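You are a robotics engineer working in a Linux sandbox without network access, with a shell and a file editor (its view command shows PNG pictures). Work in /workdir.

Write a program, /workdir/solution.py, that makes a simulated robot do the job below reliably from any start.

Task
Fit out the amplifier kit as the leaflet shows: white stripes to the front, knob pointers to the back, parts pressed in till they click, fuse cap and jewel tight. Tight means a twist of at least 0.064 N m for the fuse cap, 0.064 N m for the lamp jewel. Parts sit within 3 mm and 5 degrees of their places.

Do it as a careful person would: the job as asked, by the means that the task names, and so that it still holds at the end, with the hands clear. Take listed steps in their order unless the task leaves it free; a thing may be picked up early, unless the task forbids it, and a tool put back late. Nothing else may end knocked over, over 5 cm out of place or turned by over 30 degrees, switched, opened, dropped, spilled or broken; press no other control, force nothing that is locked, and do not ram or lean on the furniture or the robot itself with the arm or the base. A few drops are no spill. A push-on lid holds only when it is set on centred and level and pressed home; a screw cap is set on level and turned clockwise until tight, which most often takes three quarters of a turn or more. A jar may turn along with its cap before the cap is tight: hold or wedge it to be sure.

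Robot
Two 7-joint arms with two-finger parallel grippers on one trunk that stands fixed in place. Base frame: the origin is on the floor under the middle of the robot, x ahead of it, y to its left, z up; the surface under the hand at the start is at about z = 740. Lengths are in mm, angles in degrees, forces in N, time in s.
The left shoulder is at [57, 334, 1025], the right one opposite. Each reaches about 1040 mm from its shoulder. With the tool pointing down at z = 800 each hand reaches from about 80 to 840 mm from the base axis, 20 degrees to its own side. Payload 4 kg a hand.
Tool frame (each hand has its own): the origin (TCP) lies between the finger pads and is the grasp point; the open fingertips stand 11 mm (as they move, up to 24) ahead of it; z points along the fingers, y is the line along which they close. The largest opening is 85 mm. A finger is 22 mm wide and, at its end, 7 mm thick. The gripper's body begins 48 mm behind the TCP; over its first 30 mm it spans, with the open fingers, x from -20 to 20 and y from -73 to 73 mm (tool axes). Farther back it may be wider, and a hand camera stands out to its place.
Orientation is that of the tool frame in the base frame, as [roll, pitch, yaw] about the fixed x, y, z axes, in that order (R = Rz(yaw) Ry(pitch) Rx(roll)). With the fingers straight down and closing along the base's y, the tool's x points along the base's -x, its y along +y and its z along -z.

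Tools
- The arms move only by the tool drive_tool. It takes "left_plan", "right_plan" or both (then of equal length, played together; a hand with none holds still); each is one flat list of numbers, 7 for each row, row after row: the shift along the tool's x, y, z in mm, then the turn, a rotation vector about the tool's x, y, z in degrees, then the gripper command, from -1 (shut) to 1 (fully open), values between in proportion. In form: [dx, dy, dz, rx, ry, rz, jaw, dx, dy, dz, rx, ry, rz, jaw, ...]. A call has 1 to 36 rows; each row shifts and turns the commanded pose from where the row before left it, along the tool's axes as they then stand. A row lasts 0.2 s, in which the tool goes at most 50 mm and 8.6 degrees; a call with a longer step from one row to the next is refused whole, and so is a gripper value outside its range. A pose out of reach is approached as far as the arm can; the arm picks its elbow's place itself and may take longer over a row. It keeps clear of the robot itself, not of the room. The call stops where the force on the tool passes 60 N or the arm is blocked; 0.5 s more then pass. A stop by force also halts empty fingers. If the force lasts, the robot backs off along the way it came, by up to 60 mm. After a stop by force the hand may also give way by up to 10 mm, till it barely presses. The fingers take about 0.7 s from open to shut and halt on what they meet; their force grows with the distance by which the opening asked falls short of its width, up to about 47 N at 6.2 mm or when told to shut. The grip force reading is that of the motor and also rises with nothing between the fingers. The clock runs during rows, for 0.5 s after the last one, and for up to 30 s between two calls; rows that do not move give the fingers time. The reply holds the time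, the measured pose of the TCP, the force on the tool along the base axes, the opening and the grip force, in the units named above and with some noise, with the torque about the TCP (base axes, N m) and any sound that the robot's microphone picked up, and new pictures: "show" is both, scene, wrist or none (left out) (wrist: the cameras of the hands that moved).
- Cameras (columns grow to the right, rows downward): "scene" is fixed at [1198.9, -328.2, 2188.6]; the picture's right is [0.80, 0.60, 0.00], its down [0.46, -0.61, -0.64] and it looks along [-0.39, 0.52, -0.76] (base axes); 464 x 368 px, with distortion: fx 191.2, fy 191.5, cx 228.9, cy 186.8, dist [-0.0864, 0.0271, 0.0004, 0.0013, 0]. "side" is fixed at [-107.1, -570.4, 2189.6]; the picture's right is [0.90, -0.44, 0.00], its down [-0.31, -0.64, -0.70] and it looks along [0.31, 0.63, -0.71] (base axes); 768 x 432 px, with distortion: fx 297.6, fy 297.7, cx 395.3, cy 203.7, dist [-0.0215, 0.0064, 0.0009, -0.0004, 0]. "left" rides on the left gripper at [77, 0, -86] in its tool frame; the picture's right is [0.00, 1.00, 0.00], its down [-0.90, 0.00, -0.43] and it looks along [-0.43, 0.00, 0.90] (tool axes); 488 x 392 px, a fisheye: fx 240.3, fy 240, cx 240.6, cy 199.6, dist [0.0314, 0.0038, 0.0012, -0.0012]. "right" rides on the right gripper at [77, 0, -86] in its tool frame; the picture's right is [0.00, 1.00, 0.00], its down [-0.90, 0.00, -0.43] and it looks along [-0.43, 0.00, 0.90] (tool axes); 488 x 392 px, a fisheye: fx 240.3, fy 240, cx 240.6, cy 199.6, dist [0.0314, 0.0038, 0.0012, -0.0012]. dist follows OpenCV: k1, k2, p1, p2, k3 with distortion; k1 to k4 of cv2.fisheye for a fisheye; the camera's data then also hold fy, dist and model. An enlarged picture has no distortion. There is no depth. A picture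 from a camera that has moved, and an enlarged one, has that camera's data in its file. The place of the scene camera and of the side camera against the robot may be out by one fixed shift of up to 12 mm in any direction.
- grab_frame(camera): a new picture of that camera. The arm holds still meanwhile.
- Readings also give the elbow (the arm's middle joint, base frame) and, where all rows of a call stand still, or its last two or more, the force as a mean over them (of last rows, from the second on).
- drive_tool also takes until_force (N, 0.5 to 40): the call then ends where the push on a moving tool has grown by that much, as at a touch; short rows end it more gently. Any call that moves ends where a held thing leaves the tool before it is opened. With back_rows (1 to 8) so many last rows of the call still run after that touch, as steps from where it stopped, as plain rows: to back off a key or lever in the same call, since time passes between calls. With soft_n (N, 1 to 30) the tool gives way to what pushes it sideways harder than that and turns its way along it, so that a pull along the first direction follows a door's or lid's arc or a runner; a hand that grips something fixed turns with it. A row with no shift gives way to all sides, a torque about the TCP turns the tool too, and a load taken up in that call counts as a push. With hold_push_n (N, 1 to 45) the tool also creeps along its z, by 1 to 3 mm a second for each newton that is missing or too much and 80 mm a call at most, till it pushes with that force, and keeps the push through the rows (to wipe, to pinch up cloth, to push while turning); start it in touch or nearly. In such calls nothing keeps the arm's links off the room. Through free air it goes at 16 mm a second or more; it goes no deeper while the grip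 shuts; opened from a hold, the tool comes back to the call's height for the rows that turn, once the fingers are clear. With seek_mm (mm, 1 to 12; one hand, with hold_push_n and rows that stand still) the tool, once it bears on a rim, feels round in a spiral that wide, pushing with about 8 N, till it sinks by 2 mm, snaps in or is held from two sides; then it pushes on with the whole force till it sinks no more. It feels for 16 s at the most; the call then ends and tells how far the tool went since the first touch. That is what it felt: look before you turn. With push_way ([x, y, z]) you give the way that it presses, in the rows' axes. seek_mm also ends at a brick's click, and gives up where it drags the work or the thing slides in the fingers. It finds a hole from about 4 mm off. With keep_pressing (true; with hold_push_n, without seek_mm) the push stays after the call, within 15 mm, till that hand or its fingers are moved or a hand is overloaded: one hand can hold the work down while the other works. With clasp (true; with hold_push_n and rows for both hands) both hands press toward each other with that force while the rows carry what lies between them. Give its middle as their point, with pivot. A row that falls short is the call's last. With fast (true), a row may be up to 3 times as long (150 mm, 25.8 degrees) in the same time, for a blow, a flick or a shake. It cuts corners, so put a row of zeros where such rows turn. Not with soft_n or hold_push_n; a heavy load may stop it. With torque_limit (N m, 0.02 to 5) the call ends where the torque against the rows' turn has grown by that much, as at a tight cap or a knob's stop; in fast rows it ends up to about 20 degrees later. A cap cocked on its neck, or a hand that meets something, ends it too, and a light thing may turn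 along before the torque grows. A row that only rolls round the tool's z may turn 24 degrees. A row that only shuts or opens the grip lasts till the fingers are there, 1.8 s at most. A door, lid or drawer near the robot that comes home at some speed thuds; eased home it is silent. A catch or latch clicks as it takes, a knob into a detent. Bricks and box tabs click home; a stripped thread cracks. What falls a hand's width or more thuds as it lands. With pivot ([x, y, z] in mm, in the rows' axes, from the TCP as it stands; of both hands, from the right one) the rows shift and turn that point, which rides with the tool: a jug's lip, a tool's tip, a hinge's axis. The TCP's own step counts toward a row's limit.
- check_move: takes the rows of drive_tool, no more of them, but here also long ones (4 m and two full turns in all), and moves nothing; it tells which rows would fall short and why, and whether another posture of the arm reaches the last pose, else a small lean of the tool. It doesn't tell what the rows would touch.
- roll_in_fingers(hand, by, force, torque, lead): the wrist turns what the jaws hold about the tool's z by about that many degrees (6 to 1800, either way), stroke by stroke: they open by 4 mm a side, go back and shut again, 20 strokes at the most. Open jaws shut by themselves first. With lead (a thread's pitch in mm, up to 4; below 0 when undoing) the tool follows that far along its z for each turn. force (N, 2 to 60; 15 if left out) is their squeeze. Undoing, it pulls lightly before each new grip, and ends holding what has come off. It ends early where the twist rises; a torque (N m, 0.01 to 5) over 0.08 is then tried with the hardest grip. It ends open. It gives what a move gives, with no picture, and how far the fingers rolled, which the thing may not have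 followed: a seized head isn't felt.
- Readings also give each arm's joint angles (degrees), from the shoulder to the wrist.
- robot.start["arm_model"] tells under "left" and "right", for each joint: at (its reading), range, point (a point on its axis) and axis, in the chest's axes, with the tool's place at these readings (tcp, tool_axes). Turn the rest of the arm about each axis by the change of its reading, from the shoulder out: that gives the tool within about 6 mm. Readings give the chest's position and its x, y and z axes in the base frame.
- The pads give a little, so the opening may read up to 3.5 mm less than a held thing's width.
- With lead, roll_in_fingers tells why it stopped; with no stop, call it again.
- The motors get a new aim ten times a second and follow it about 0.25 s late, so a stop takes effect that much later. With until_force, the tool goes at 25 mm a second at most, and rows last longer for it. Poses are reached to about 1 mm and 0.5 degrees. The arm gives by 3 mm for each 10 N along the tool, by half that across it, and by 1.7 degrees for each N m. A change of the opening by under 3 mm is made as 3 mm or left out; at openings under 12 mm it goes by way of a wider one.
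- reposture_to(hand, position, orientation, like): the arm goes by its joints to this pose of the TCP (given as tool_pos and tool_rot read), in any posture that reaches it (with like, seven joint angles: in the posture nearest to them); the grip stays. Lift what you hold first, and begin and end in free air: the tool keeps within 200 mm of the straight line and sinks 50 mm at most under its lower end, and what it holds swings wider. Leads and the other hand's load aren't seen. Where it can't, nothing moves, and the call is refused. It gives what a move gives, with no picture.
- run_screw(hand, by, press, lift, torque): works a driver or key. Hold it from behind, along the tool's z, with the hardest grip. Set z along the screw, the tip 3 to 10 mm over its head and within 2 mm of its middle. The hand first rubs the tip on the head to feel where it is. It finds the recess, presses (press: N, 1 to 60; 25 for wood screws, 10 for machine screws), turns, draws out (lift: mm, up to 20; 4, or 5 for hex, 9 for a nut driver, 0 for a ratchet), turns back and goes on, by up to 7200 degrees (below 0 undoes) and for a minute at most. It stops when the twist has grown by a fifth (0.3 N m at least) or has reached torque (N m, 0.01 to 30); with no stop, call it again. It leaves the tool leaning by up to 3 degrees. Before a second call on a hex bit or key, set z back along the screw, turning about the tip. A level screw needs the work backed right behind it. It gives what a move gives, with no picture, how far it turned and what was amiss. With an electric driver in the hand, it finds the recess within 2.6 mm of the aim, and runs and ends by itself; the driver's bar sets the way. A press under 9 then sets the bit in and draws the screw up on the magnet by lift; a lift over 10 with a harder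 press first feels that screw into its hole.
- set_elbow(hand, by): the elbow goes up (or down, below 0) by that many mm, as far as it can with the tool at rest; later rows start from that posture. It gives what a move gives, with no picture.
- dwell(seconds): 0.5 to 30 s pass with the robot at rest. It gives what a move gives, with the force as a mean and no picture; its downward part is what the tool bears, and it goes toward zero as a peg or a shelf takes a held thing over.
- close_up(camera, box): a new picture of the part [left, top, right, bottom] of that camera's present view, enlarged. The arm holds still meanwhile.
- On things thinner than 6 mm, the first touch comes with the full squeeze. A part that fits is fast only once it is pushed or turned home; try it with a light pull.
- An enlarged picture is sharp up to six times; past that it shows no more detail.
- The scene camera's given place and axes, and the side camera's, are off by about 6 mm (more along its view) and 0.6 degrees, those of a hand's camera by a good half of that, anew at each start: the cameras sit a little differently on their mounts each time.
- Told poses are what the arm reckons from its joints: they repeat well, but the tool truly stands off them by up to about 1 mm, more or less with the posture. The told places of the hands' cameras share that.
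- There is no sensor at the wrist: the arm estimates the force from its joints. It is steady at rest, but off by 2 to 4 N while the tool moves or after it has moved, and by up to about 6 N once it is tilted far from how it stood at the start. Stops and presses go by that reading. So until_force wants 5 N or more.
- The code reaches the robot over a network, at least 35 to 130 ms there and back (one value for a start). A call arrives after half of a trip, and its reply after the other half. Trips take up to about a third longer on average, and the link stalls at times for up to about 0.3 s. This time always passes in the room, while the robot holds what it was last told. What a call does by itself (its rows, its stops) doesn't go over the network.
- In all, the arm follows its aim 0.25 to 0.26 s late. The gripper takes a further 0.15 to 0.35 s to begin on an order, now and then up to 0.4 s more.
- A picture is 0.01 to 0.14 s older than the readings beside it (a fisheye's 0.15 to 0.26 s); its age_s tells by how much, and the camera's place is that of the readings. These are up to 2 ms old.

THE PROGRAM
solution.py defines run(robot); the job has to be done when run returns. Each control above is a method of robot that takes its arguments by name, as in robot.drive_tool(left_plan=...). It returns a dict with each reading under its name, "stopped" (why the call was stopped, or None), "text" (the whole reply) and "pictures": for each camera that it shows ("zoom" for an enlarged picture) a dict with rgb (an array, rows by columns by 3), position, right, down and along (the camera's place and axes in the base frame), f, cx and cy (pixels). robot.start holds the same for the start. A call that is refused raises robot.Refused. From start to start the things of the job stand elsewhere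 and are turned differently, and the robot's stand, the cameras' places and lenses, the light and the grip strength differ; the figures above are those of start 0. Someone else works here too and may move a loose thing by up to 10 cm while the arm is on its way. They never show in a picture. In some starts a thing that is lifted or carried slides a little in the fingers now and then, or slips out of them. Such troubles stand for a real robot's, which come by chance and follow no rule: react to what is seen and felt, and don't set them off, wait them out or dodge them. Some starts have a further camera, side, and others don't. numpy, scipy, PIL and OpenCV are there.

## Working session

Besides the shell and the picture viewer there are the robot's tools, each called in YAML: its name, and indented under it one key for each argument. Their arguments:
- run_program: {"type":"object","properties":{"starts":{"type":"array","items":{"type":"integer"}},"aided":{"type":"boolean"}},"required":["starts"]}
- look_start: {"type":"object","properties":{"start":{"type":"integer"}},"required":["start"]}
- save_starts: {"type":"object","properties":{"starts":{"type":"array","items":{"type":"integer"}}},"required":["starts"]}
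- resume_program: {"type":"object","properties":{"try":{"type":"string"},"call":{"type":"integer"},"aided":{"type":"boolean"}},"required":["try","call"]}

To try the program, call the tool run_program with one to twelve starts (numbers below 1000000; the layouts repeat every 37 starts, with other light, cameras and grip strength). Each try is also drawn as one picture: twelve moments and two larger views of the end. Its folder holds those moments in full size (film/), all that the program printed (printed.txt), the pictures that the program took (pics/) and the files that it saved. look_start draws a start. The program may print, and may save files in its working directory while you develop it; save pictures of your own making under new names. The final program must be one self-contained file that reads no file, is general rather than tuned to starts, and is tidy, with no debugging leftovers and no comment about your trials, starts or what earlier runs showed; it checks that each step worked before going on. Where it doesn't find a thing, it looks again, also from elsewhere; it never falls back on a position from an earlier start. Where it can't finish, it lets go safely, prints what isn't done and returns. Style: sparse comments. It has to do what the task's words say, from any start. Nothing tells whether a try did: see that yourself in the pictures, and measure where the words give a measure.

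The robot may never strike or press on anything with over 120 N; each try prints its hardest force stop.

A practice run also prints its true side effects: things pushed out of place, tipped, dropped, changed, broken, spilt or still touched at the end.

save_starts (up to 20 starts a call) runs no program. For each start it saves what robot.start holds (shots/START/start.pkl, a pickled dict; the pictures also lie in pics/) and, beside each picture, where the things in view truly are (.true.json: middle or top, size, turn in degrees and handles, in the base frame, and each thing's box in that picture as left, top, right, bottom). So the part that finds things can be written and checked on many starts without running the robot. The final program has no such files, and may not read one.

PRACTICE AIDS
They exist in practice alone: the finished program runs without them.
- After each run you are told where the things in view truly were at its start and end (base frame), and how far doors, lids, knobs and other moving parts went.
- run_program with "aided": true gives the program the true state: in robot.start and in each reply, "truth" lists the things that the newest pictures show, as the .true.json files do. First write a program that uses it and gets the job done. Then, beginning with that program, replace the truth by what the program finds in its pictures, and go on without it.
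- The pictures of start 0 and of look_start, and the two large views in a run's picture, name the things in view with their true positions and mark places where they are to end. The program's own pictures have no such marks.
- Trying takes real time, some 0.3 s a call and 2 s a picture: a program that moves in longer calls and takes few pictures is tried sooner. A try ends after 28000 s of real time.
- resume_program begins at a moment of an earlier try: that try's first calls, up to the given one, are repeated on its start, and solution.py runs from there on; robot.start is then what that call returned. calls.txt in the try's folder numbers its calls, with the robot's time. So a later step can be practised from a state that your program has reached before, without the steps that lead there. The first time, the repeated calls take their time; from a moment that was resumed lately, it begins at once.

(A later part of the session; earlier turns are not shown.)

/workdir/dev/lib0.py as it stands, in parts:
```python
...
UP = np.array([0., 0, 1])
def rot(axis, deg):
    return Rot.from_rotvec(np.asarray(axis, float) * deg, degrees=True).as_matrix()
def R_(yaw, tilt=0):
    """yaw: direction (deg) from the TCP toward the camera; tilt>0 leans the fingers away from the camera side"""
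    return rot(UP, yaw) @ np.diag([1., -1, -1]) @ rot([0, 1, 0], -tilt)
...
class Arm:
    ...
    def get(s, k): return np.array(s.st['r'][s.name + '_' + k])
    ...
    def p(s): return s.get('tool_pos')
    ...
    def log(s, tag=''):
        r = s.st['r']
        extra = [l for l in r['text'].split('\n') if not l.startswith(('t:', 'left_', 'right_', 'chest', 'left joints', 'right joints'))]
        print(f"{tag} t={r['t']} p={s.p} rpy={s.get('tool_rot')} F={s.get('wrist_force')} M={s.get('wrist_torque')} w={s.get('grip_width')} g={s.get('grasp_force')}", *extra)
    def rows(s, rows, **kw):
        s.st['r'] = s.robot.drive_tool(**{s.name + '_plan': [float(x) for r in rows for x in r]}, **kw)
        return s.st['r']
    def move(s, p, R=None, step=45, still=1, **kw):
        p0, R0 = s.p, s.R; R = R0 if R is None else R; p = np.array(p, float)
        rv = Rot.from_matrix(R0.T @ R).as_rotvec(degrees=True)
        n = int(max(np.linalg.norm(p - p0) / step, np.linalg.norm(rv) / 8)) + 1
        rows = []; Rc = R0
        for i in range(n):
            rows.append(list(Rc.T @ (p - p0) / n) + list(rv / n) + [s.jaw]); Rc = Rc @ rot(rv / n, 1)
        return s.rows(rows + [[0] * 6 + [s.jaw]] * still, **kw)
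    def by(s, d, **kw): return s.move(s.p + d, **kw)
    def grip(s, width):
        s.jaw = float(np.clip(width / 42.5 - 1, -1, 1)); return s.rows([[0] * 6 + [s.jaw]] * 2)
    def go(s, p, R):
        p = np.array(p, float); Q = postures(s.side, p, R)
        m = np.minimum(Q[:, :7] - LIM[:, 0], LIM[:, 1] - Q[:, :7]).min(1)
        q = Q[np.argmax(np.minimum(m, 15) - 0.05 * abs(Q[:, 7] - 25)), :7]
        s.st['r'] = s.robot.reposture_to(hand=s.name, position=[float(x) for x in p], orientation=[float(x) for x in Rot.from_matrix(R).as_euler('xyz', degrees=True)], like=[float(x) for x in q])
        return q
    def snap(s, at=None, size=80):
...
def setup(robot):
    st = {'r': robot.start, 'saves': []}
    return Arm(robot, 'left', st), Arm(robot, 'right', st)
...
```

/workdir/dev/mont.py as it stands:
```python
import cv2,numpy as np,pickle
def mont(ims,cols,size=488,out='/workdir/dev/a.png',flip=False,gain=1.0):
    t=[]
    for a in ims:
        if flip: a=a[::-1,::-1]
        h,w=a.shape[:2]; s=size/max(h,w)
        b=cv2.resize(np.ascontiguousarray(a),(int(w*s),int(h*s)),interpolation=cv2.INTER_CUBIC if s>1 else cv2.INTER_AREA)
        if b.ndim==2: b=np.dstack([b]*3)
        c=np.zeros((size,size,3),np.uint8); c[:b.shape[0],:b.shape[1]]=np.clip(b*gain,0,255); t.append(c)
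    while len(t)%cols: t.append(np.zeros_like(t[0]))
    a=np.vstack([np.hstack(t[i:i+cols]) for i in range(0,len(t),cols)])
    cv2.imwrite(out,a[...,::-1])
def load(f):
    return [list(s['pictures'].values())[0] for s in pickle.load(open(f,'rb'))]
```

run_program:
  starts: [36]
  aided: true

```text
start 36: the program crashed; ended at 137 s after 60 calls; force stops 0; side effects: va shield3 is still touched; picture: runs/015_start36/film.png
truly, at the start (base frame, mm): amplifier chassis middle [533.0, -3.0, 799.0], turned -90.0 degrees; mains fuse middle [537.0, -260.0, 762.0], turned -91.0 degrees; output valve middle [694.0, 435.0, 758.0], turned -97.0 degrees; output valve middle [676.0, 249.0, 795.0], turned -125.0 degrees; rectifier valve middle [676.0, 315.0, 797.0], turned -40.0 degrees; plug-in capacitor middle [610.0, 381.0, 782.0], turned -105.0 degrees; plug-in capacitor middle [610.0, 249.0, 782.0], turned -60.0 degrees; preamp valve middle [610.0, 315.0, 781.0], turned -140.0 degrees; preamp valve middle [544.0, 381.0, 781.0], turned -80.0 degrees; preamp valve middle [544.0, 315.0, 781.0], turned -50.0 degrees; preamp valve middle [544.0, 249.0, 781.0], turned -115.0 degrees; valve shield middle [669.0, -264.0, 786.0], turned -91.0 degrees; valve shield middle [667.0, -330.0, 786.0], turned -91.0 degrees; valve shield middle [665.0, -396.0, 786.0], turned -91.0 degrees; valve shield middle [599.0, -394.0, 786.0], turned -91.0 degrees; control knob middle [605.0, -258.0, 755.0], turned -66.0 degrees
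truly, at the end (base frame, mm): amplifier chassis middle [533.0, -3.0, 799.0], turned -90.0 degrees; mains fuse middle [537.0, -260.0, 762.0], turned -91.0 degrees; output valve middle [694.0, 435.0, 758.0], turned -97.0 degrees; output valve middle [676.0, 249.0, 795.0], turned -125.0 degrees; rectifier valve middle [597.0, 68.0, 850.0], turned -90.0 degrees; plug-in capacitor middle [526.0, 157.0, 835.0], turned -90.0 degrees; plug-in capacitor middle [610.0, 249.0, 782.0], turned -60.0 degrees; preamp valve middle [610.0, 315.0, 781.0], turned -140.0 degrees; preamp valve middle [529.0, 27.0, 834.0], turned -90.0 degrees; preamp valve middle [544.0, 315.0, 781.0], turned -50.0 degrees; preamp valve middle [544.0, 249.0, 781.0], turned -115.0 degrees; valve shield middle [669.0, -264.0, 786.0], turned -91.0 degrees; valve shield middle [667.0, -330.0, 786.0], turned -91.0 degrees; valve shield middle [665.0, -396.0, 786.0], turned -91.0 degrees; valve shield middle [530.0, 27.0, 914.0], turned -92.0 degrees; control knob middle [605.0, -258.0, 755.0], turned -66.0 degrees
5.1  3.5 20.1] M=[-0.08  0.3  -0.03] w=26.9 g=55.5
preamp push 30 t=111.9 p=[528.2  26.6 857.9] rpy=[ 179.9    0.2 -179.8] F=[-9.3  4.8 28.6] M=[0.15 0.39 0.07] w=26.9 g=55.5 heard: snap
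  sunk 12.700000000000045 dict_keys(['stopped', 'text', 't', 'left_tool_pos', 'left_tool_rot', 'left_wrist_force', 'left_mean force', 'left_wrist_torque', 'left_grip_width', 'left_grasp_force', 'left_joint angles', 'left_elbow', 'right_tool_pos', 'right_tool_rot', 'right_wrist_force', 'right_mean force', 'right_wrist_torque', 'right_grip_width', 'right_grasp_force', 'right_joint angles', 'right_elbow', "left joints allow a turn about the tool's z of", 'chest position', 'chest axes', 'heard', 'truth', 'pictures'])
open t=113.7 p=[528.1  26.6 857.9] rpy=[ 179.9    0.1 -179.7] F=[-0.9 -0.7  0.4] M=[-0.06  0.15  0.08] w=42.0 g=0.0
[{'name': 'preamp valve', 'centre': [529.0, 27.0, 834.0], 'size': [29.0, 29.0, 72.0], 'yaw': -90.0, 'tilt': 0, 'foot_top_z': [798.0, 869.0]}]
grip t=130.2 p=[ 598.3 -394.7  830.5] rpy=[-179.8    0.  -180. ] F=[1.3 0.  3.1] M=[-0.02  0.19 -0.03] w=36.8 g=56.2
Traceback (most recent call last):
  File "solution.py", line 153, in run
    pick(R,o['centre'],180,830,50); put(R,C(-30,-4,811),871+830-746,90,50,'shield')
                                    ~~~^^^^^^^^^^^^^^^^^^^^^^^^^^^^^^^^^^^^^^^^^^^^
  File "solution.py", line 142, in put
    A.by([0,0,-depth],step=2,until_force=7); A.log(name+' touch'); print('  sunk', z0-A.p[2])
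    ~~~~^^^^^^^^^^^^^^^^^^^^^^^^^^^^^^^^^^^
  File "solution.py", line 52, in by
    def by(s, d, **kw): return s.move(s.p + d, **kw)
                               ~~~~~~^^^^^^^^^^^^^^^
  File "solution.py", line 51, in move
    return s.rows(rows + [[0] * 6 + [s.jaw]] * still, **kw)
           ~~~~~~^^^^^^^^^^^^^^^^^^^^^^^^^^^^^^^^^^^^^^^^^^
  File "solution.py", line 42, in rows
    s.st['r'] = s.robot.drive_tool(**{s.name + '_plan': [float(x) for r in rows for x in r]}, **kw)
                ~~~~~~~~~~~~~~~~~~^^^^^^^^^^^^^^^^^^^^^^^^^^^^^^^^^^^^^^^^^^^^^^^^^^^^^^^^^^^^^^^^^
Refused: plan must be a list of 7 to 252 entries
```

```bash
cd /workdir; grep -v Traceback runs/015_start36/printed.txt | cut -c1-230 | sed 's/dict_keys.*//' | head -32; tail -3 runs/015_start36/calls.txt; cp dev/lib0.py solution.py; cat >> solution.py <<'E'
def run(robot):
    L, R = setup(robot); T = pickle.load(open('/workdir/shots/36/start.pkl','rb')) if 0 else None
    cy=-90; C=lambda x,y,z: np.array([533,-3,0])+rot(UP,cy)@[x,y,z]
    def pick(A,p,yaw,zg,w):
        A.grip(w); A.go([p[0],p[1],1000], R_(yaw)); A.move([p[0],p[1],zg], R_(yaw), still=3); A.grip(0); A.log('grip'); A.move([p[0],p[1],1020]); return zg
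    def put(A,s,z0,depth,w,name,go=True):
        if go: A.go([s[0],s[1],1020], R_(cy-90))
        A.move([s[0],s[1],z0+3], R_(cy-90), still=3); A.snap(s,70)
        A.by([0,0,-depth],step=max(2,depth/30),until_force=7); A.log(name+' touch'); print('  sunk', z0-A.p[2])
        for f in (10,20,30,40):
            A.rows([[0]*6+[A.jaw]]*8, hold_push_n=f); A.log(name+' push %d'%f)
            if 'heard' in A.st['r']['text']: break
        print('  sunk', z0-A.p[2], A.st['r'].get('heard'))
        A.grip(w); A.log('open'); A.by([0,0,50]); r=A.snap(s,100); print([t for t in r['truth'] if np.linalg.norm(np.array(t['centre'][:2])-s[:2])<15]); A.move([s[0],s[1],1020])
    put(R,C(-30,-4,811),871+830-746,90,50,'shield',False)
    F = lambda x,y: np.array([537,-260,0])+rot(UP,-1)@[x,y,0]
    pick(R,[605,-258],-66-90,774,32); put(R,C(30,-66,811),810+774-746,22,32,'knob')
    pick(R,F(0,0),180,792,20); put(R,C(-162,-70,811),812+792-746,26,20,'fuse')
    pick(R,F(0,-88),180,792,40)
    s=C(-162,-70,811); R.go([s[0],s[1],1020], R_(cy-90)); R.move([s[0],s[1],830+46], R_(cy-90), still=3); R.snap(s,70)
    R.by([0,0,-40],step=2,until_force=7); R.log('cap touch'); R.snap(s,70)
E
```

```text
grip t=10.4 p=[676.7 315.5 825.5] rpy=[ 179.9    0.1 -130.2] F=[-0.9  0.5  3.5] M=[ 0.03  0.21 -0.01] w=42.8 g=52.1
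rectifier touch t=19.3 p=[597.6  68.9 879. ] rpy=[-179.9    0.1 -179.8] F=[-1.  -1.   0.7] M=[-0.06 -0.12  0.22] w=42.8 g=52.0 stopped in row 12 (left hand): the force on the tool changed by as much as was asked; the commanded pos
  sunk 11.600000000000023
rectifier push 10 t=21.5 p=[598.6  68.5 878.8] rpy=[-179.9    0.2 -179.8] F=[-2.6 -0.6  9. ] M=[ 0.03 -0.04  0.23] w=42.8 g=52.2
rectifier push 20 t=23.7 p=[599.1  68.2 878.5] rpy=[-179.9    0.4 -179.8] F=[-3.9  1.7 19.9] M=[0.1  0.11 0.19] w=42.8 g=52.7
rectifier push 30 t=25.9 p=[598.   68.  877.7] rpy=[ 179.9    0.6 -179.8] F=[-8.2  2.1 29.2] M=[ 0.31 -0.06  0.32] w=42.8 g=53.3 heard: snap
  sunk 12.899999999999977 
open t=28.1 p=[597.9  68.1 877.7] rpy=[ 179.9    0.6 -179.8] F=[-0.4 -0.8  1. ] M=[-0.05  0.02  0.22] w=56.1 g=0.0
[{'name': 'rectifier valve', 'centre': [597.0, 68.0, 850.0], 'size': [43.0, 43.0, 104.0], 'yaw': -90.0, 'tilt': 0, 'foot_top_z': [798.0, 901.0]}]
grip t=51.9 p=[610.4 380.5 811.7] rpy=[180.    0.  165.2] F=[-0.7  0.5  1. ] M=[-0.08 -0.09  0.15] w=32.8 g=54.9
capacitor touch t=74.8 p=[525.6 156.5 865. ] rpy=[-179.9    0.1  179.7] F=[-0.7  2.   1.5] M=[-0.3  -0.07 -0.06] w=32.8 g=55.8 stopped in row 12 (left hand): the force on the tool changed by as much as was asked; the commanded pos
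  sunk 12.600000000000023
capacitor push 10 t=77.0 p=[526.  156.5 864.9] rpy=[180.    0.1 179.7] F=[-2.9  3.2 10.1] M=[-0.27  0.04 -0.05] w=32.8 g=56.4
capacitor push 20 t=79.2 p=[526.1 156.5 864.8] rpy=[179.9   0.1 179.7] F=[-5.   4.3 19.4] M=[-0.21  0.17 -0.05] w=32.8 g=56.2
capacitor push 30 t=81.4 p=[526.3 156.3 864.8] rpy=[179.8   0.2 179.7] F=[-7.8  5.6 28.7] M=[-0.08  0.02 -0.01] w=32.8 g=55.8
capacitor push 40 t=83.6 p=[525.7 156.5 863.8] rpy=[179.8   0.6 179.8] F=[-9.9  6.2 40.2] M=[0.07 0.35 0.23] w=32.8 g=56.1 heard: snap
  sunk 13.800000000000068 
open t=85.8 p=[525.4 156.8 863.8] rpy=[180.    0.6 179.8] F=[ 0.1 -0.5  1. ] M=[ 0.22  0.21 -0.1 ] w=48.3 g=0.0
[{'name': 'plug-in capacitor', 'centre': [526.0, 157.0, 835.0], 'size': [33.0, 33.0, 74.0], 'yaw': -90.0, 'tilt': 0, 'foot_top_z': [798.0, 871.0]}]
grip t=95.5 p=[543.4 380.9 805.7] rpy=[ 180.     0.1 -170. ] F=[-0.1 -0.3  0.8] M=[-0.19  0.15  0.06] w=26.9 g=55.4
preamp touch t=105.3 p=[528.5  26.9 859.3] rpy=[ 180.     0.  -179.8] F=[-0.6 -0.2  1.3] M=[-0.24  0.01 -0.04] w=26.9 g=56.1 stopped in row 11 (left hand): the force on the tool changed by as much as was asked; the commanded pose 
  sunk 11.300000000000068
preamp push 10 t=107.5 p=[528.6  26.5 859.1] rpy=[ 180.     0.1 -179.8] F=[-2.6  1.2 10.3] M=[-0.19  0.16 -0.03] w=26.9 g=55.8
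preamp push 20 t=109.7 p=[528.6  26.4 859. ] rpy=[ 179.9    0.1 -179.8] F=[-5.1  3.5 20.1] M=[-0.08  0.3  -0.03] w=26.9 g=55.5
preamp push 30 t=111.9 p=[528.2  26.6 857.9] rpy=[ 179.9    0.2 -179.8] F=[-9.3  4.8 28.6] M=[0.15 0.39 0.07] w=26.9 g=55.5 heard: snap
  sunk 12.700000000000045 
open t=113.7 p=[528.1  26.6 857.9] rpy=[ 179.9    0.1 -179.7] F=[-0.9 -0.7  0.4] M=[-0.06  0.15  0.08] w=42.0 g=0.0
[{'name': 'preamp valve', 'centre': [529.0, 27.0, 834.0], 'size': [29.0, 29.0, 72.0], 'yaw': -90.0, 'tilt': 0, 'foot_top_z': [798.0, 869.0]}]
grip t=130.2 p=[ 598.3 -394.7  830.5] rpy=[-179.8    0.  -180. ] F=[1.3 0.  3.1] M=[-0.02  0.19 -0.03] w=36.8 g=56.2
  File "<frozen runpy>", line 203, in _run_module_as_main
  File "<frozen runpy>", line 88, in _run_code
57 135.3 s reposture_to
58 136.9 s drive_tool
59 137.0 s close_up
```

resume_program:
  try: "runs/015_start36"
  call: 58
  aided: true

```text
start 36: the program ran to its end; ended at 266 s after 54 calls; force stops 0; side effects: va cover0 is still touched; picture: runs/016_start36/film.png
truly, at the start (base frame, mm): amplifier chassis middle [533.0, -3.0, 799.0], turned -90.0 degrees; mains fuse middle [537.0, -260.0, 762.0], turned -91.0 degrees; output valve middle [694.0, 435.0, 758.0], turned -97.0 degrees; output valve middle [676.0, 249.0, 795.0], turned -125.0 degrees; rectifier valve middle [676.0, 315.0, 797.0], turned -40.0 degrees; plug-in capacitor middle [610.0, 381.0, 782.0], turned -105.0 degrees; plug-in capacitor middle [610.0, 249.0, 782.0], turned -60.0 degrees; preamp valve middle [610.0, 315.0, 781.0], turned -140.0 degrees; preamp valve middle [544.0, 381.0, 781.0], turned -80.0 degrees; preamp valve middle [544.0, 315.0, 781.0], turned -50.0 degrees; preamp valve middle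 [544.0, 249.0, 781.0], turned -115.0 degrees; valve shield middle [669.0, -264.0, 786.0], turned -91.0 degrees; valve shield middle [667.0, -330.0, 786.0], turned -91.0 degrees; valve shield middle [665.0, -396.0, 786.0], turned -91.0 degrees; valve shield middle [599.0, -394.0, 786.0], turned -91.0 degrees; control knob middle [605.0, -258.0, 755.0], turned -66.0 degrees
truly, at the end (base frame, mm): amplifier chassis middle [533.0, -3.0, 799.0], turned -90.0 degrees; mains fuse middle [464.0, 160.0, 812.0], turned -92.0 degrees; output valve middle [694.0, 435.0, 758.0], turned -97.0 degrees; output valve middle [676.0, 249.0, 795.0], turned -125.0 degrees; rectifier valve middle [597.0, 69.0, 850.0], turned -90.0 degrees; plug-in capacitor middle [526.0, 157.0, 835.0], turned -90.0 degrees; plug-in capacitor middle [610.0, 249.0, 782.0], turned -60.0 degrees; preamp valve middle [610.0, 315.0, 781.0], turned -140.0 degrees; preamp valve middle [529.0, 27.0, 834.0], turned -90.0 degrees; preamp valve middle [544.0, 315.0, 781.0], turned -50.0 degrees; preamp valve middle [544.0, 249.0, 781.0], turned -115.0 degrees; valve shield middle [668.0, -264.0, 786.0], turned -91.0 degrees; valve shield middle [667.0, -330.0, 786.0], turned -91.0 degrees; valve shield middle [665.0, -395.0, 786.0], turned -91.0 degrees; valve shield middle [529.0, 27.0, 836.0], turned -93.0 degrees; control knob middle [466.0, -32.0, 807.0], turned -91.0 degrees
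 as much as was asked; the commanded pose now lies on the row's line, as far along as the tool got
  sunk 10.700000000000045
knob push 10 t=200.3 p=[467.6 -32.3 827.2] rpy=[180.    0.2 179.9] F=[ 2.3 -0.1  9.6] M=[-0.03  0.45 -0.02] w=19.5 g=55.4
knob push 20 t=202.6 p=[467.6 -32.3 827.1] rpy=[180.    0.3 179.9] F=[-0.3 -2.5 20.7] M=[-0.08  0.53 -0.01] w=19.5 g=55.8
knob push 30 t=204.8 p=[467.6 -32.2 827. ] rpy=[ 180.     0.4 -180. ] F=[-2.5 -4.5 29.8] M=[-0.15  0.58 -0.02] w=19.5 g=55.7
knob push 40 t=206.9 p=[467.5 -32.5 825. ] rpy=[-179.9    0.4 -180. ] F=[-4.  -5.8 39.9] M=[-0.3   0.77  0.02] w=19.5 g=56.1 heard: snap
  sunk 13.0 snap
open t=209.2 p=[467.5 -32.6 825. ] rpy=[-179.9    0.4 -180. ] F=[3.4 1.2 2.7] M=[-0.08  0.62  0.04] w=32.3 g=0.0
[{'name': 'control knob', 'centre': [466.0, -32.0, 807.0], 'size': [26.0, 26.0, 18.0], 'yaw': -91.0, 'tilt': 0, 'foot_top_z': [798.0, 816.0]}]
grip t=219.4 p=[ 537.1 -259.5  791.6] rpy=[-179.9    0.  -179.9] F=[ 2.8 -0.8  3.4] M=[ 0.07  0.44 -0.13] w=6.3 g=54.4
fuse touch t=230.5 p=[464.3 159.  841.6] rpy=[-179.8    0.1  179.9] F=[0.9 0.5 3.2] M=[ 0.04  0.15 -0.04] w=6.3 g=54.4 stopped in row 14 (right hand): the force on the tool changed by as much as was asked; the commanded pose now lies on the row's line, as far along as the tool got
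  sunk 16.399999999999977
fuse push 10 t=232.7 p=[464.3 159.1 841.6] rpy=[-179.8    0.1  179.9] F=[-0.6 -1.8 10.2] M=[-0.07  0.24 -0.03] w=6.3 g=54.2
fuse push 20 t=234.9 p=[464.4 159.1 841.5] rpy=[179.9   0.3 179.9] F=[-1.8 -3.5 19.8] M=[ 0.    0.3  -0.09] w=6.3 g=54.5
fuse push 30 t=237.2 p=[465.  159.8 841.4] rpy=[179.8   0.5 179.9] F=[-3.  -5.4 28.8] M=[-0.18  0.28 -0.08] w=6.3 g=54.1
fuse push 40 t=239.4 p=[465.1 159.9 840.9] rpy=[179.8   0.7 179.9] F=[-6.  -9.8 39.6] M=[-0.26  0.28 -0.06] w=6.3 g=54.1
  sunk 17.100000000000023 None
open t=241.7 p=[465.1 159.7 840.9] rpy=[179.8   0.7 179.9] F=[ 0.3 -0.2  1.7] M=[ 0.02  0.08 -0.08] w=19.9 g=0.0
[{'name': 'mains fuse', 'centre': [464.0, 160.0, 812.0], 'size': [6.0, 6.0, 32.0], 'yaw': -92.0, 'tilt': 0, 'foot_top_z': [796.0, 828.0]}]
grip t=253.9 p=[ 535.2 -348.6  792.4] rpy=[ 179.9    0.1 -179.8] F=[2.5 0.7 2.7] M=[-0.09  0.49 -0.02] w=22.9 g=55.4
cap touch t=265.5 p=[463.4 159.5 858.1] rpy=[ 179.9    0.  -179.7] F=[1.5 0.5 2. ] M=[-0.02  0.2   0.03] w=22.9 g=55.3 stopped in row 13 (right hand): the force on the tool changed by as much as was asked; the commanded pose now lies on the row's line, as far along as the tool got
```

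```bash
cd /workdir; cut -c1-200 runs/016_start36/printed.txt | head -14; tail -3 runs/016_start36/calls.txt; python3 -c "
import sys; sys.path.insert(0,'dev')
from mont import *
P=load('runs/016_start36/saves.pkl'); print(len(P))
mont([p['rgb'] for p in P[:8]],4,380,gain=1.2)
"
```

```text
shield touch t=143.9 p=[528.6  27.6 895.2] rpy=[-179.9    0.   180. ] F=[0.4 0.2 3.9] M=[0.02 0.15 0.  ] w=36.8 g=55.6 stopped in row 24 (right hand): the force on the tool changed by as much as was a
  sunk 59.799999999999955
shield push 10 t=146.1 p=[528.7  27.8 895.2] rpy=[-179.9    0.   179.9] F=[-0.9  0.2 10. ] M=[-0.07  0.25 -0.01] w=36.8 g=55.7
shield push 20 t=148.3 p=[530.3  28.7 894.6] rpy=[-179.9    0.4  179.9] F=[ 0.4 -0.2 19.1] M=[-0.3   0.2  -0.11] w=36.8 g=56.1
shield push 30 t=150.5 p=[528.6  27.1 877.5] rpy=[-180.     0.4 -179.9] F=[-7.2 -6.8 30. ] M=[-0.29  0.45  0.04] w=36.8 g=55.8 heard: snap
  sunk 77.5 snap
open t=152.7 p=[528.6  27.  877.5] rpy=[-180.     0.4 -179.9] F=[1.2 0.4 3.8] M=[-0.16  0.32 -0.01] w=49.6 g=0.1
[{'name': 'preamp valve', 'centre': [529.0, 27.0, 834.0], 'size': [29.0, 29.0, 72.0], 'yaw': -90.0, 'tilt': 0, 'foot_top_z': [798.0, 869.0]}, {'name': 'valve shield', 'centre': [529.0, 27.0, 836.0], '
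grip t=176.1 p=[ 606.3 -260.6  773.7] rpy=[ 179.7    0.4 -156.5] F=[ 1.6 -2.8  2.6] M=[0.22 0.2  0.  ] w=19.5 g=55.8
knob touch t=198.1 p=[467.4 -32.5 827.3] rpy=[-179.9    0.   180. ] F=[2.5 0.2 2.9] M=[ 0.03  0.47 -0.01] w=19.5 g=55.7 stopped in row 12 (right hand): the force on the tool changed by as much as was 
  sunk 10.700000000000045
knob push 10 t=200.3 p=[467.6 -32.3 827.2] rpy=[180.    0.2 179.9] F=[ 2.3 -0.1  9.6] M=[-0.03  0.45 -0.02] w=19.5 g=55.4
knob push 20 t=202.6 p=[467.6 -32.3 827.1] rpy=[180.    0.3 179.9] F=[-0.3 -2.5 20.7] M=[-0.08  0.53 -0.01] w=19.5 g=55.8
knob push 30 t=204.8 p=[467.6 -32.2 827. ] rpy=[ 180.     0.4 -180. ] F=[-2.5 -4.5 29.8] M=[-0.15  0.58 -0.02] w=19.5 g=55.7
110 262.2 s close_up
111 265.5 s drive_tool
112 265.6 s close_up
8
```

View /workdir/dev/a.png

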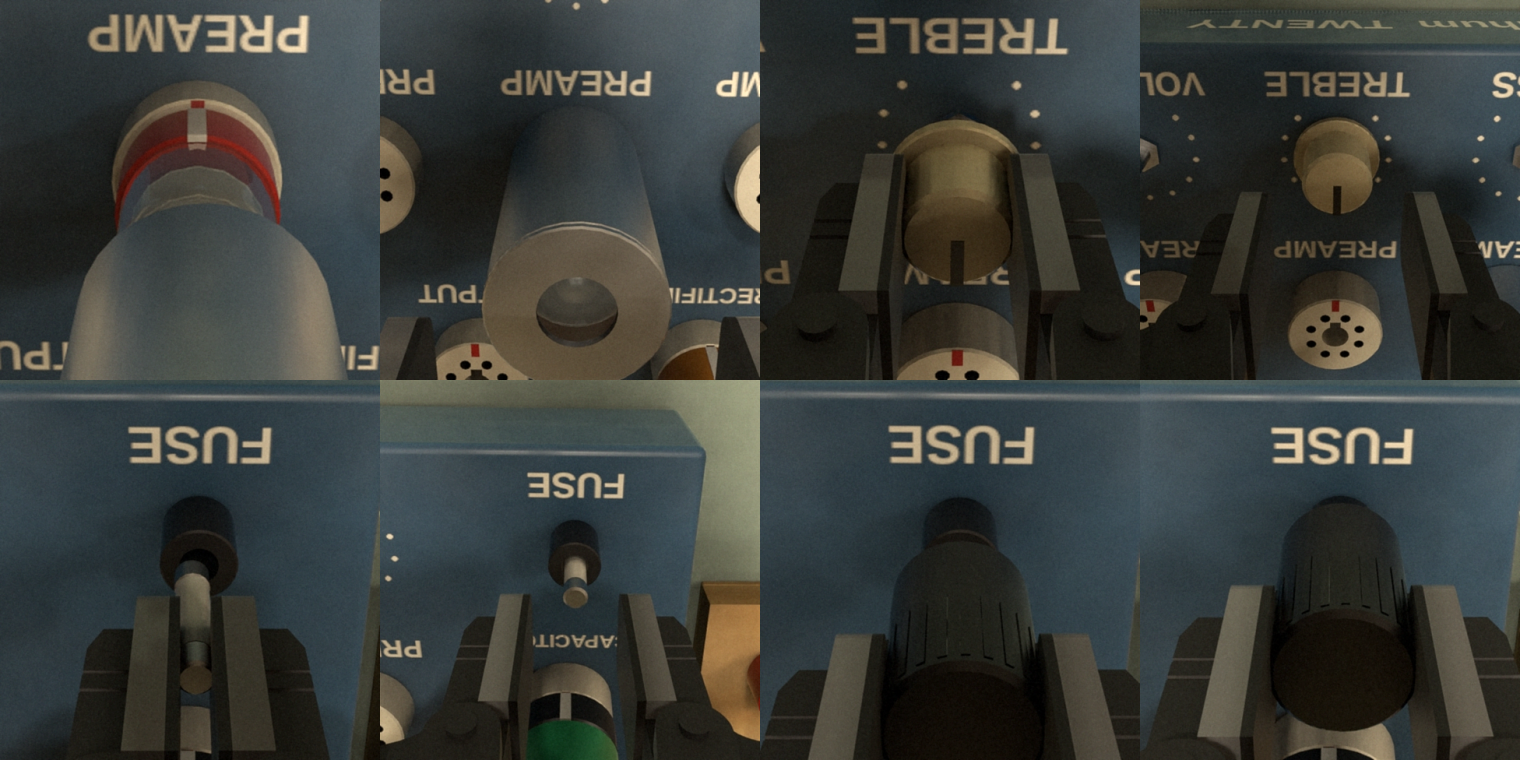

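```bash
cd /workdir
cp dev/lib0.py solution.py; cat >> solution.py <<'E'
def run(robot):
    L, R = setup(robot); A=R
    s=np.array([463,159,811.])
    for f in (4,8):
        A.rows([[0]*6+[A.jaw]]*6, hold_push_n=f); A.log('push %d'%f)
    for i in range(14):
        A.rows([[0,0,0,0,0,8,A.jaw]]*5+[[0]*6+[A.jaw]]*2, hold_push_n=5, torque_limit=0.1); A.log('turn')
        if A.st['r']['stopped']: A.snap(s,70); break
        A.grip(31); A.rows([[0,0,0,0,0,-20,A.jaw]]*2+[[0]*6+[A.jaw]]); A.grip(0)
    print(A.st['r']['text'])
E
```

```text
(no output)
```

resume_program:
  try: "runs/016_start36"
  call: 111
  aided: true

```text
start 36: the program ran to its end; ended at 284 s after 12 calls; force stops 0; side effects: va cover0 is still touched; picture: runs/017_start36/film.png
truly, at the start (base frame, mm): amplifier chassis middle [533.0, -3.0, 799.0], turned -90.0 degrees; mains fuse middle [537.0, -260.0, 762.0], turned -91.0 degrees; output valve middle [694.0, 435.0, 758.0], turned -97.0 degrees; output valve middle [676.0, 249.0, 795.0], turned -125.0 degrees; rectifier valve middle [676.0, 315.0, 797.0], turned -40.0 degrees; plug-in capacitor middle [610.0, 381.0, 782.0], turned -105.0 degrees; plug-in capacitor middle [610.0, 249.0, 782.0], turned -60.0 degrees; preamp valve middle [610.0, 315.0, 781.0], turned -140.0 degrees; preamp valve middle [544.0, 381.0, 781.0], turned -80.0 degrees; preamp valve middle [544.0, 315.0, 781.0], turned -50.0 degrees; preamp valve middle [544.0, 249.0, 781.0], turned -115.0 degrees; valve shield middle [669.0, -264.0, 786.0], turned -91.0 degrees; valve shield middle [667.0, -330.0, 786.0], turned -91.0 degrees; valve shield middle [665.0, -396.0, 786.0], turned -91.0 degrees; valve shield middle [599.0, -394.0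, 786.0], turned -91.0 degrees; control knob middle [605.0, -258.0, 755.0], turned -66.0 degrees
truly, at the end (base frame, mm): amplifier chassis middle [533.0, -3.0, 799.0], turned -90.0 degrees; mains fuse middle [464.0, 160.0, 812.0], turned -92.0 degrees; output valve middle [694.0, 435.0, 758.0], turned -97.0 degrees; output valve middle [676.0, 249.0, 795.0], turned -125.0 degrees; rectifier valve middle [597.0, 69.0, 850.0], turned -90.0 degrees; plug-in capacitor middle [526.0, 157.0, 835.0], turned -90.0 degrees; plug-in capacitor middle [610.0, 249.0, 782.0], turned -60.0 degrees; preamp valve middle [610.0, 315.0, 781.0], turned -140.0 degrees; preamp valve middle [529.0, 27.0, 834.0], turned -90.0 degrees; preamp valve middle [544.0, 315.0, 781.0], turned -50.0 degrees; preamp valve middle [544.0, 249.0, 781.0], turned -115.0 degrees; valve shield middle [668.0, -264.0, 786.0], turned -91.0 degrees; valve shield middle [667.0, -330.0, 786.0], turned -91.0 degrees; valve shield middle [665.0, -395.0, 786.0], turned -91.0 degrees; valve shield middle [529.0, 27.0, 836.0], turned -93.0 degrees; control knob middle [466.0, -32.0, 807.0], turned -91.0 degrees
push 4 t=267.3 p=[463.4 159.4 857.9] rpy=[ 179.9    0.1 -179.7] F=[1.5 0.5 4.1] M=[-0.04  0.21  0.03] w=22.9 g=55.5
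push 8 t=269.1 p=[463.4 159.4 857.9] rpy=[ 179.9    0.1 -179.7] F=[ 0.7 -0.6  8.4] M=[-0.13  0.24  0.03] w=22.9 g=56.0
turn t=271.2 p=[463.8 158.7 855.4] rpy=[179.7   0.5 140.4] F=[ 4.5 -0.2  2.4] M=[-0.06  0.18 -0.07] w=22.9 g=55.6
turn t=278.3 p=[462.9 159.8 855.5] rpy=[179.7   0.1 140.1] F=[-1.6  0.2  4.4] M=[ 0.23 -0.07  0.01] w=22.9 g=56.1
turn t=284.3 p=[463.4 159.5 853.2] rpy=[179.8   0.1 150.7] F=[1.6 1.2 2.7] M=[-0.02  0.33  0.  ] w=22.9 g=55.3 stopped in row 5 (right hand): the torque grew by the amount asked; the commanded pose is now the measured one
t: 284.3
left_tool_pos: [330.1, 400.1, 1019.8]
left_tool_rot: [-179.9, -0.2, -179.9]
left_wrist_force: [-0.7, 0.2, 1.3]
left_wrist_torque: [-0.1, 0.01, 0.05]
left_grip_width: 42.0
left_grasp_force: 0.0
left_joint angles: [-87.6, 30.4, -104.1, 111.8, 29.9, 78.3, 154.6]
left_elbow: [55.1, 538.0, 1391.0]
right_tool_pos: [463.4, 159.5, 853.2]
right_tool_rot: [179.8, 0.1, 150.7]
right_wrist_force: [1.6, 1.2, 2.7]
right_wrist_torque: [-0.02, 0.33, 0.0]
right_grip_width: 22.9
right_grasp_force: 55.3
right_joint angles: [30.3, 65.6, -59.8, 55.7, 52.9, 81.4, 74.2]
right_elbow: [392.9, -145.0, 1203.1]
right joints allow a turn about the tool's z of: [290.0, -100.0]
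chest position: [0.2, 0.1, 1024.8]
chest axes: [[1.0, 0.0, 0.0], [0.0, 1.0, 0.0], [0.0, 0.0, 1.0]]
stopped in row 5 (right hand): the torque grew by the amount asked; the commanded pose is now the measured one
```

```bash
cd /workdir; cp dev/lib0.py solution.py; cat >> solution.py <<'E'
def run(robot):
    L, R = setup(robot); A=R
    s=np.array([463,159,811.])
    def lg(t): print(t, A.p, A.get('tool_rot')[2], 'F',A.get('wrist_force'),'M',A.get('wrist_torque'), A.st['r'].get('heard'), A.st['r']['stopped'])
    A.rows([[0]*6+[A.jaw]]*6, hold_push_n=8, seek_mm=3); A.log('seek')
    tot=0
    for i in range(12):
        for k in range(3):
            A.rows([[0,0,0,0,0,7.5,A.jaw]]*2+[[0]*6+[A.jaw]]*3, hold_push_n=6); tot+=15; lg(tot)
            if A.st['r'].get('heard'): break
        if A.st['r'].get('heard'): break
        A.grip(31); lg('open'); A.rows([[0,0,0,0,0,-22.5,A.jaw]]*2+[[0]*6+[A.jaw]]); A.grip(0)
    A.snap(s,70)
E
```

```text
(no output)
```

resume_program:
  try: "runs/016_start36"
  call: 111
  aided: true

```text
start 36: the program ran to its end; ended at 398 s after 74 calls; force stops 0; side effects: va cover0 is still touched; picture: runs/018_start36/film.png
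truly, at the start (base frame, mm): amplifier chassis middle [533.0, -3.0, 799.0], turned -90.0 degrees; mains fuse middle [537.0, -260.0, 762.0], turned -91.0 degrees; output valve middle [694.0, 435.0, 758.0], turned -97.0 degrees; output valve middle [676.0, 249.0, 795.0], turned -125.0 degrees; rectifier valve middle [676.0, 315.0, 797.0], turned -40.0 degrees; plug-in capacitor middle [610.0, 381.0, 782.0], turned -105.0 degrees; plug-in capacitor middle [610.0, 249.0, 782.0], turned -60.0 degrees; preamp valve middle [610.0, 315.0, 781.0], turned -140.0 degrees; preamp valve middle [544.0, 381.0, 781.0], turned -80.0 degrees; preamp valve middle [544.0, 315.0, 781.0], turned -50.0 degrees; preamp valve middle [544.0, 249.0, 781.0], turned -115.0 degrees; valve shield middle [669.0, -264.0, 786.0], turned -91.0 degrees; valve shield middle [667.0, -330.0, 786.0], turned -91.0 degrees; valve shield middle [665.0, -396.0, 786.0], turned -91.0 degrees; valve shield middle [599.0, -394.0, 786.0], turned -91.0 degrees; control knob middle [605.0, -258.0, 755.0], turned -66.0 degrees
truly, at the end (base frame, mm): amplifier chassis middle [533.0, -3.0, 799.0], turned -90.0 degrees; output valve middle [694.0, 435.0, 758.0], turned -97.0 degrees; output valve middle [676.0, 249.0, 795.0], turned -125.0 degrees; rectifier valve middle [597.0, 69.0, 850.0], turned -90.0 degrees; plug-in capacitor middle [526.0, 157.0, 835.0], turned -90.0 degrees; plug-in capacitor middle [610.0, 249.0, 782.0], turned -60.0 degrees; preamp valve middle [610.0, 315.0, 781.0], turned -140.0 degrees; preamp valve middle [544.0, 315.0, 781.0], turned -50.0 degrees; preamp valve middle [544.0, 249.0, 781.0], turned -115.0 degrees; valve shield middle [668.0, -264.0, 786.0], turned -91.0 degrees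; valve shield middle [667.0, -330.0, 786.0], turned -91.0 degrees; valve shield middle [665.0, -395.0, 786.0], turned -91.0 degrees; valve shield middle [529.0, 27.0, 836.0], turned -93.0 degrees; control knob middle [466.0, -32.0, 807.0], turned -91.0 degrees; control knob middle [614.0, -302.0, 755.0], turned -131.0 degrees; control knob middle [602.0, -344.0, 755.0], turned -31.0 degrees
M [0.08 0.38 0.06] None None
210 [465.5 158.5 836.6] 150.6 F [ 1.4 -2.9  6.1] M [-0.01  0.41  0.01] None None
225 [465.2 158.1 836.5] 135.7 F [-0.3 -1.3  6.1] M [-0.1   0.23  0.02] None None
open [465.2 158.  836.5] 135.8 F [0.6 1.  1.1] M [-0.1   0.19  0.  ] None None
240 [464.8 159.2 833.9] 165.7 F [2.3 0.9 4.6] M [-0.09  0.49  0.01] None None
255 [464.8 159.  833.9] 150.7 F [-0.7 -1.9  6.2] M [-0.06  0.32  0.07] None None
270 [464.6 158.7 833.9] 135.7 F [ 0.9 -2.1  5.7] M [ 0.08  0.47 -0.05] None None
open [464.6 158.6 833.8] 135.8 F [3.  0.4 2.9] M [ 0.04  0.5  -0.05] None None
285 [465.6 158.9 832.1] 165.5 F [ 1.6 -2.6  6.3] M [-0.12  0.42  0.04] None None
300 [465.3 158.6 832.2] 150.7 F [ 0.3 -3.5  5. ] M [0.15 0.26 0.  ] None None
315 [465.  158.2 832.2] 135.8 F [ 2.1 -3.2  6.2] M [0.06 0.61 0.04] None None
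open [465.  158.2 832.2] 135.8 F [3.1 0.2 1.6] M [0.06 0.59 0.03] None None
330 [465.3 159.  829.5] 165.6 F [ 0.9 -3.5  6.3] M [0.3  0.4  0.02] None None
345 [465.  158.6 829.4] 150.6 F [ 0.4 -2.7  5. ] M [-0.06  0.34 -0.05] None None
360 [464.7 158.3 829.4] 135.4 F [-1.  -4.4  6.1] M [0.15 0.24 0.05] None None
open [464.7 158.2 829.3] 135.5 F [ 1.5 -0.5  2.1] M [0.15 0.22 0.05] None None
375 [465.6 159.  827.4] 165.7 F [ 0.9 -1.7  5.8] M [-0.17  0.17  0.02] None None
390 [465.5 158.3 827.5] 150.5 F [ 1.9 -0.1  6.2] M [-0.35  0.48 -0.03] None None
405 [465.2 157.9 827.4] 135.7 F [ 1.7 -1.1  7.2] M [-0.36  0.34 -0.07] None None
open [465.1 157.8 827.4] 135.7 F [1.7 2.5 3.2] M [-0.32  0.32 -0.09] None None
420 [465.1 159.1 826.2] 165.7 F [-0.8 -1.8  6.3] M [-0.1   0.1   0.09] None None
435 [465.  158.8 826.4] 150.4 F [ 0.  -1.5  6.3] M [-0.15  0.2   0.  ] None None
450 [464.8 158.5 826.4] 136.0 F [-2.1 -2.4  6.6] M [-0.3   0.15 -0.04] None None
open [464.8 158.4 826.4] 136.0 F [0.8 1.9 2.5] M [-0.32  0.15 -0.06] None None
465 [465.2 159.  824.3] 165.6 F [ 0.4 -0.5  5.6] M [-0.16  0.24 -0.03] None None
480 [465.1 158.7 824.2] 150.8 F [ 1.1 -1.7  5.6] M [-0.15  0.32  0.04] None None
495 [464.9 158.5 824.3] 135.6 F [-1.8 -3.9  5. ] M [0.07 0.15 0.02] None None
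open [464.9 158.4 824.3] 135.6 F [ 0.8 -0.1  1.5] M [0.05 0.15 0.01] None None
510 [464.9 158.9 822. ] 165.7 F [2.1 0.1 5.6] M [-0.2   0.46 -0.04] None None
525 [464.9 158.8 821.8] 150.6 F [ 0.2 -3.6  6.3] M [-0.01  0.37 -0.08] None None
540 [464.7 158.5 821.8] 135.7 F [-1.2 -3.4  6.2] M [-0.12  0.15 -0.08] None None
open [464.7 158.4 821.8] 135.8 F [1.2 0.7 1.9] M [-0.13  0.14 -0.09] None None
```

```bash
cd /workdir; cut -c1-330 runs/018_start36/printed.txt
```

```text
seek t=280.3 p=[465.  159.4 845.3] rpy=[ 179.6    0.  -179.3] F=[ 1.2 -0.4  1.5] M=[ 0.24  0.2  -0.08] w=22.9 g=55.7 the right tool went since the first touch: [1.8, -0.1, -12.7] stopped in row 6 (right hand): it sank and bears again, or is held from two sides; the commanded pose is now the measured one
15 [464.9 159.1 845.2] 165.7 F [1.  0.1 6.3] M [-0.18  0.19  0.02] None None
30 [464.8 158.7 845.3] 150.8 F [ 1.6 -3.2  5.8] M [0.04 0.39 0.08] None None
45 [464.6 158.5 845.3] 135.9 F [-0.5 -1.6  6.2] M [-0.07  0.2   0.09] None None
open [464.6 158.4 845.2] 135.9 F [1.3 1.3 3.5] M [-0.11  0.26  0.08] None None
60 [465.8 158.8 844.8] 165.7 F [ 0.  -1.9  6.7] M [-0.15  0.16  0.02] None None
75 [465.3 158.4 844.8] 150.7 F [ 0.5 -1.5  5.7] M [-0.16  0.31 -0.04] None None
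90 [465.  157.9 844.8] 135.7 F [ 1.8 -2.1  5. ] M [-0.07  0.33 -0.02] None None
open [465.  157.9 844.7] 135.8 F [2.5 0.3 1.4] M [-0.09  0.33 -0.05] None None
105 [465.1 159.  842.1] 165.7 F [ 1.9 -2.3  5.3] M [ 0.03  0.47 -0.09] None None
120 [465.  158.7 842. ] 150.8 F [ 0.6 -2.8  6. ] M [-0.09  0.38 -0.13] None None
135 [465.  158.5 842. ] 135.7 F [-1.7 -4.2  5.4] M [-0.03  0.1  -0.04] None None
open [464.9 158.4 841.9] 135.6 F [1.6 0.1 2.2] M [-0.06  0.32 -0.03] None None
150 [465.2 159.2 839.9] 165.7 F [ 0.5 -0.5  5.6] M [-0.05  0.29 -0.07] None None
165 [465.1 158.7 840. ] 150.7 F [ 2.4 -3.3  7. ] M [-0.03  0.52  0.04] None None
180 [464.8 158.5 840. ] 135.5 F [-2.8 -3.6  5.8] M [0.03 0.1  0.06] None None
open [464.9 158.4 840. ] 135.5 F [-0.1  0.4  0.6] M [0.   0.08 0.04] None None
195 [465.7 159.  836.8] 165.7 F [ 0.3 -4.1  6.5] M [0.08 0.38 0.06] None None
210 [465.5 158.5 836.6] 150.6 F [ 1.4 -2.9  6.1] M [-0.01  0.41  0.01] None None
225 [465.2 158.1 836.5] 135.7 F [-0.3 -1.3  6.1] M [-0.1   0.23  0.02] None None
open [465.2 158.  836.5] 135.8 F [0.6 1.  1.1] M [-0.1   0.19  0.  ] None None
240 [464.8 159.2 833.9] 165.7 F [2.3 0.9 4.6] M [-0.09  0.49  0.01] None None
255 [464.8 159.  833.9] 150.7 F [-0.7 -1.9  6.2] M [-0.06  0.32  0.07] None None
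270 [464.6 158.7 833.9] 135.7 F [ 0.9 -2.1  5.7] M [ 0.08  0.47 -0.05] None None
open [464.6 158.6 833.8] 135.8 F [3.  0.4 2.9] M [ 0.04  0.5  -0.05] None None
285 [465.6 158.9 832.1] 165.5 F [ 1.6 -2.6  6.3] M [-0.12  0.42  0.04] None None
300 [465.3 158.6 832.2] 150.7 F [ 0.3 -3.5  5. ] M [0.15 0.26 0.  ] None None
315 [465.  158.2 832.2] 135.8 F [ 2.1 -3.2  6.2] M [0.06 0.61 0.04] None None
open [465.  158.2 832.2] 135.8 F [3.1 0.2 1.6] M [0.06 0.59 0.03] None None
330 [465.3 159.  829.5] 165.6 F [ 0.9 -3.5  6.3] M [0.3  0.4  0.02] None None
345 [465.  158.6 829.4] 150.6 F [ 0.4 -2.7  5. ] M [-0.06  0.34 -0.05] None None
360 [464.7 158.3 829.4] 135.4 F [-1.  -4.4  6.1] M [0.15 0.24 0.05] None None
open [464.7 158.2 829.3] 135.5 F [ 1.5 -0.5  2.1] M [0.15 0.22 0.05] None None
375 [465.6 159.  827.4] 165.7 F [ 0.9 -1.7  5.8] M [-0.17  0.17  0.02] None None
390 [465.5 158.3 827.5] 150.5 F [ 1.9 -0.1  6.2] M [-0.35  0.48 -0.03] None None
405 [465.2 157.9 827.4] 135.7 F [ 1.7 -1.1  7.2] M [-0.36  0.34 -0.07] None None
open [465.1 157.8 827.4] 135.7 F [1.7 2.5 3.2] M [-0.32  0.32 -0.09] None None
420 [465.1 159.1 826.2] 165.7 F [-0.8 -1.8  6.3] M [-0.1   0.1   0.09] None None
435 [465.  158.8 826.4] 150.4 F [ 0.  -1.5  6.3] M [-0.15  0.2   0.  ] None None
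450 [464.8 158.5 826.4] 136.0 F [-2.1 -2.4  6.6] M [-0.3   0.15 -0.04] None None
open [464.8 158.4 826.4] 136.0 F [0.8 1.9 2.5] M [-0.32  0.15 -0.06] None None
465 [465.2 159.  824.3] 165.6 F [ 0.4 -0.5  5.6] M [-0.16  0.24 -0.03] None None
480 [465.1 158.7 824.2] 150.8 F [ 1.1 -1.7  5.6] M [-0.15  0.32  0.04] None None
495 [464.9 158.5 824.3] 135.6 F [-1.8 -3.9  5. ] M [0.07 0.15 0.02] None None
open [464.9 158.4 824.3] 135.6 F [ 0.8 -0.1  1.5] M [0.05 0.15 0.01] None None
510 [464.9 158.9 822. ] 165.7 F [2.1 0.1 5.6] M [-0.2   0.46 -0.04] None None
525 [464.9 158.8 821.8] 150.6 F [ 0.2 -3.6  6.3] M [-0.01  0.37 -0.08] None None
540 [464.7 158.5 821.8] 135.7 F [-1.2 -3.4  6.2] M [-0.12  0.15 -0.08] None None
open [464.7 158.4 821.8] 135.8 F [1.2 0.7 1.9] M [-0.13  0.14 -0.09] None None
```

```bash
cd /workdir; sed -n 110,114p runs/018_start36/calls.txt; cp dev/lib0.py solution.py; cat >> solution.py <<'E'
def run(robot):
    L, R = setup(robot); A=R
    s=np.array([463,159,811.])
    A.snap(s,50)
    for i in range(5):
        A.st['r']=robot.roll_in_fingers(hand='right',by=360,lead=1.0,torque=0.075); A.log('roll'); print(A.get('joint angles')); A.jaw=A.get('grip_width')/42.5-1
        A.snap(s,50)
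E
```

```text
110 262.2 s close_up
111 265.5 s drive_tool
112 280.3 s drive_tool
113 281.9 s drive_tool
114 283.5 s drive_tool
```

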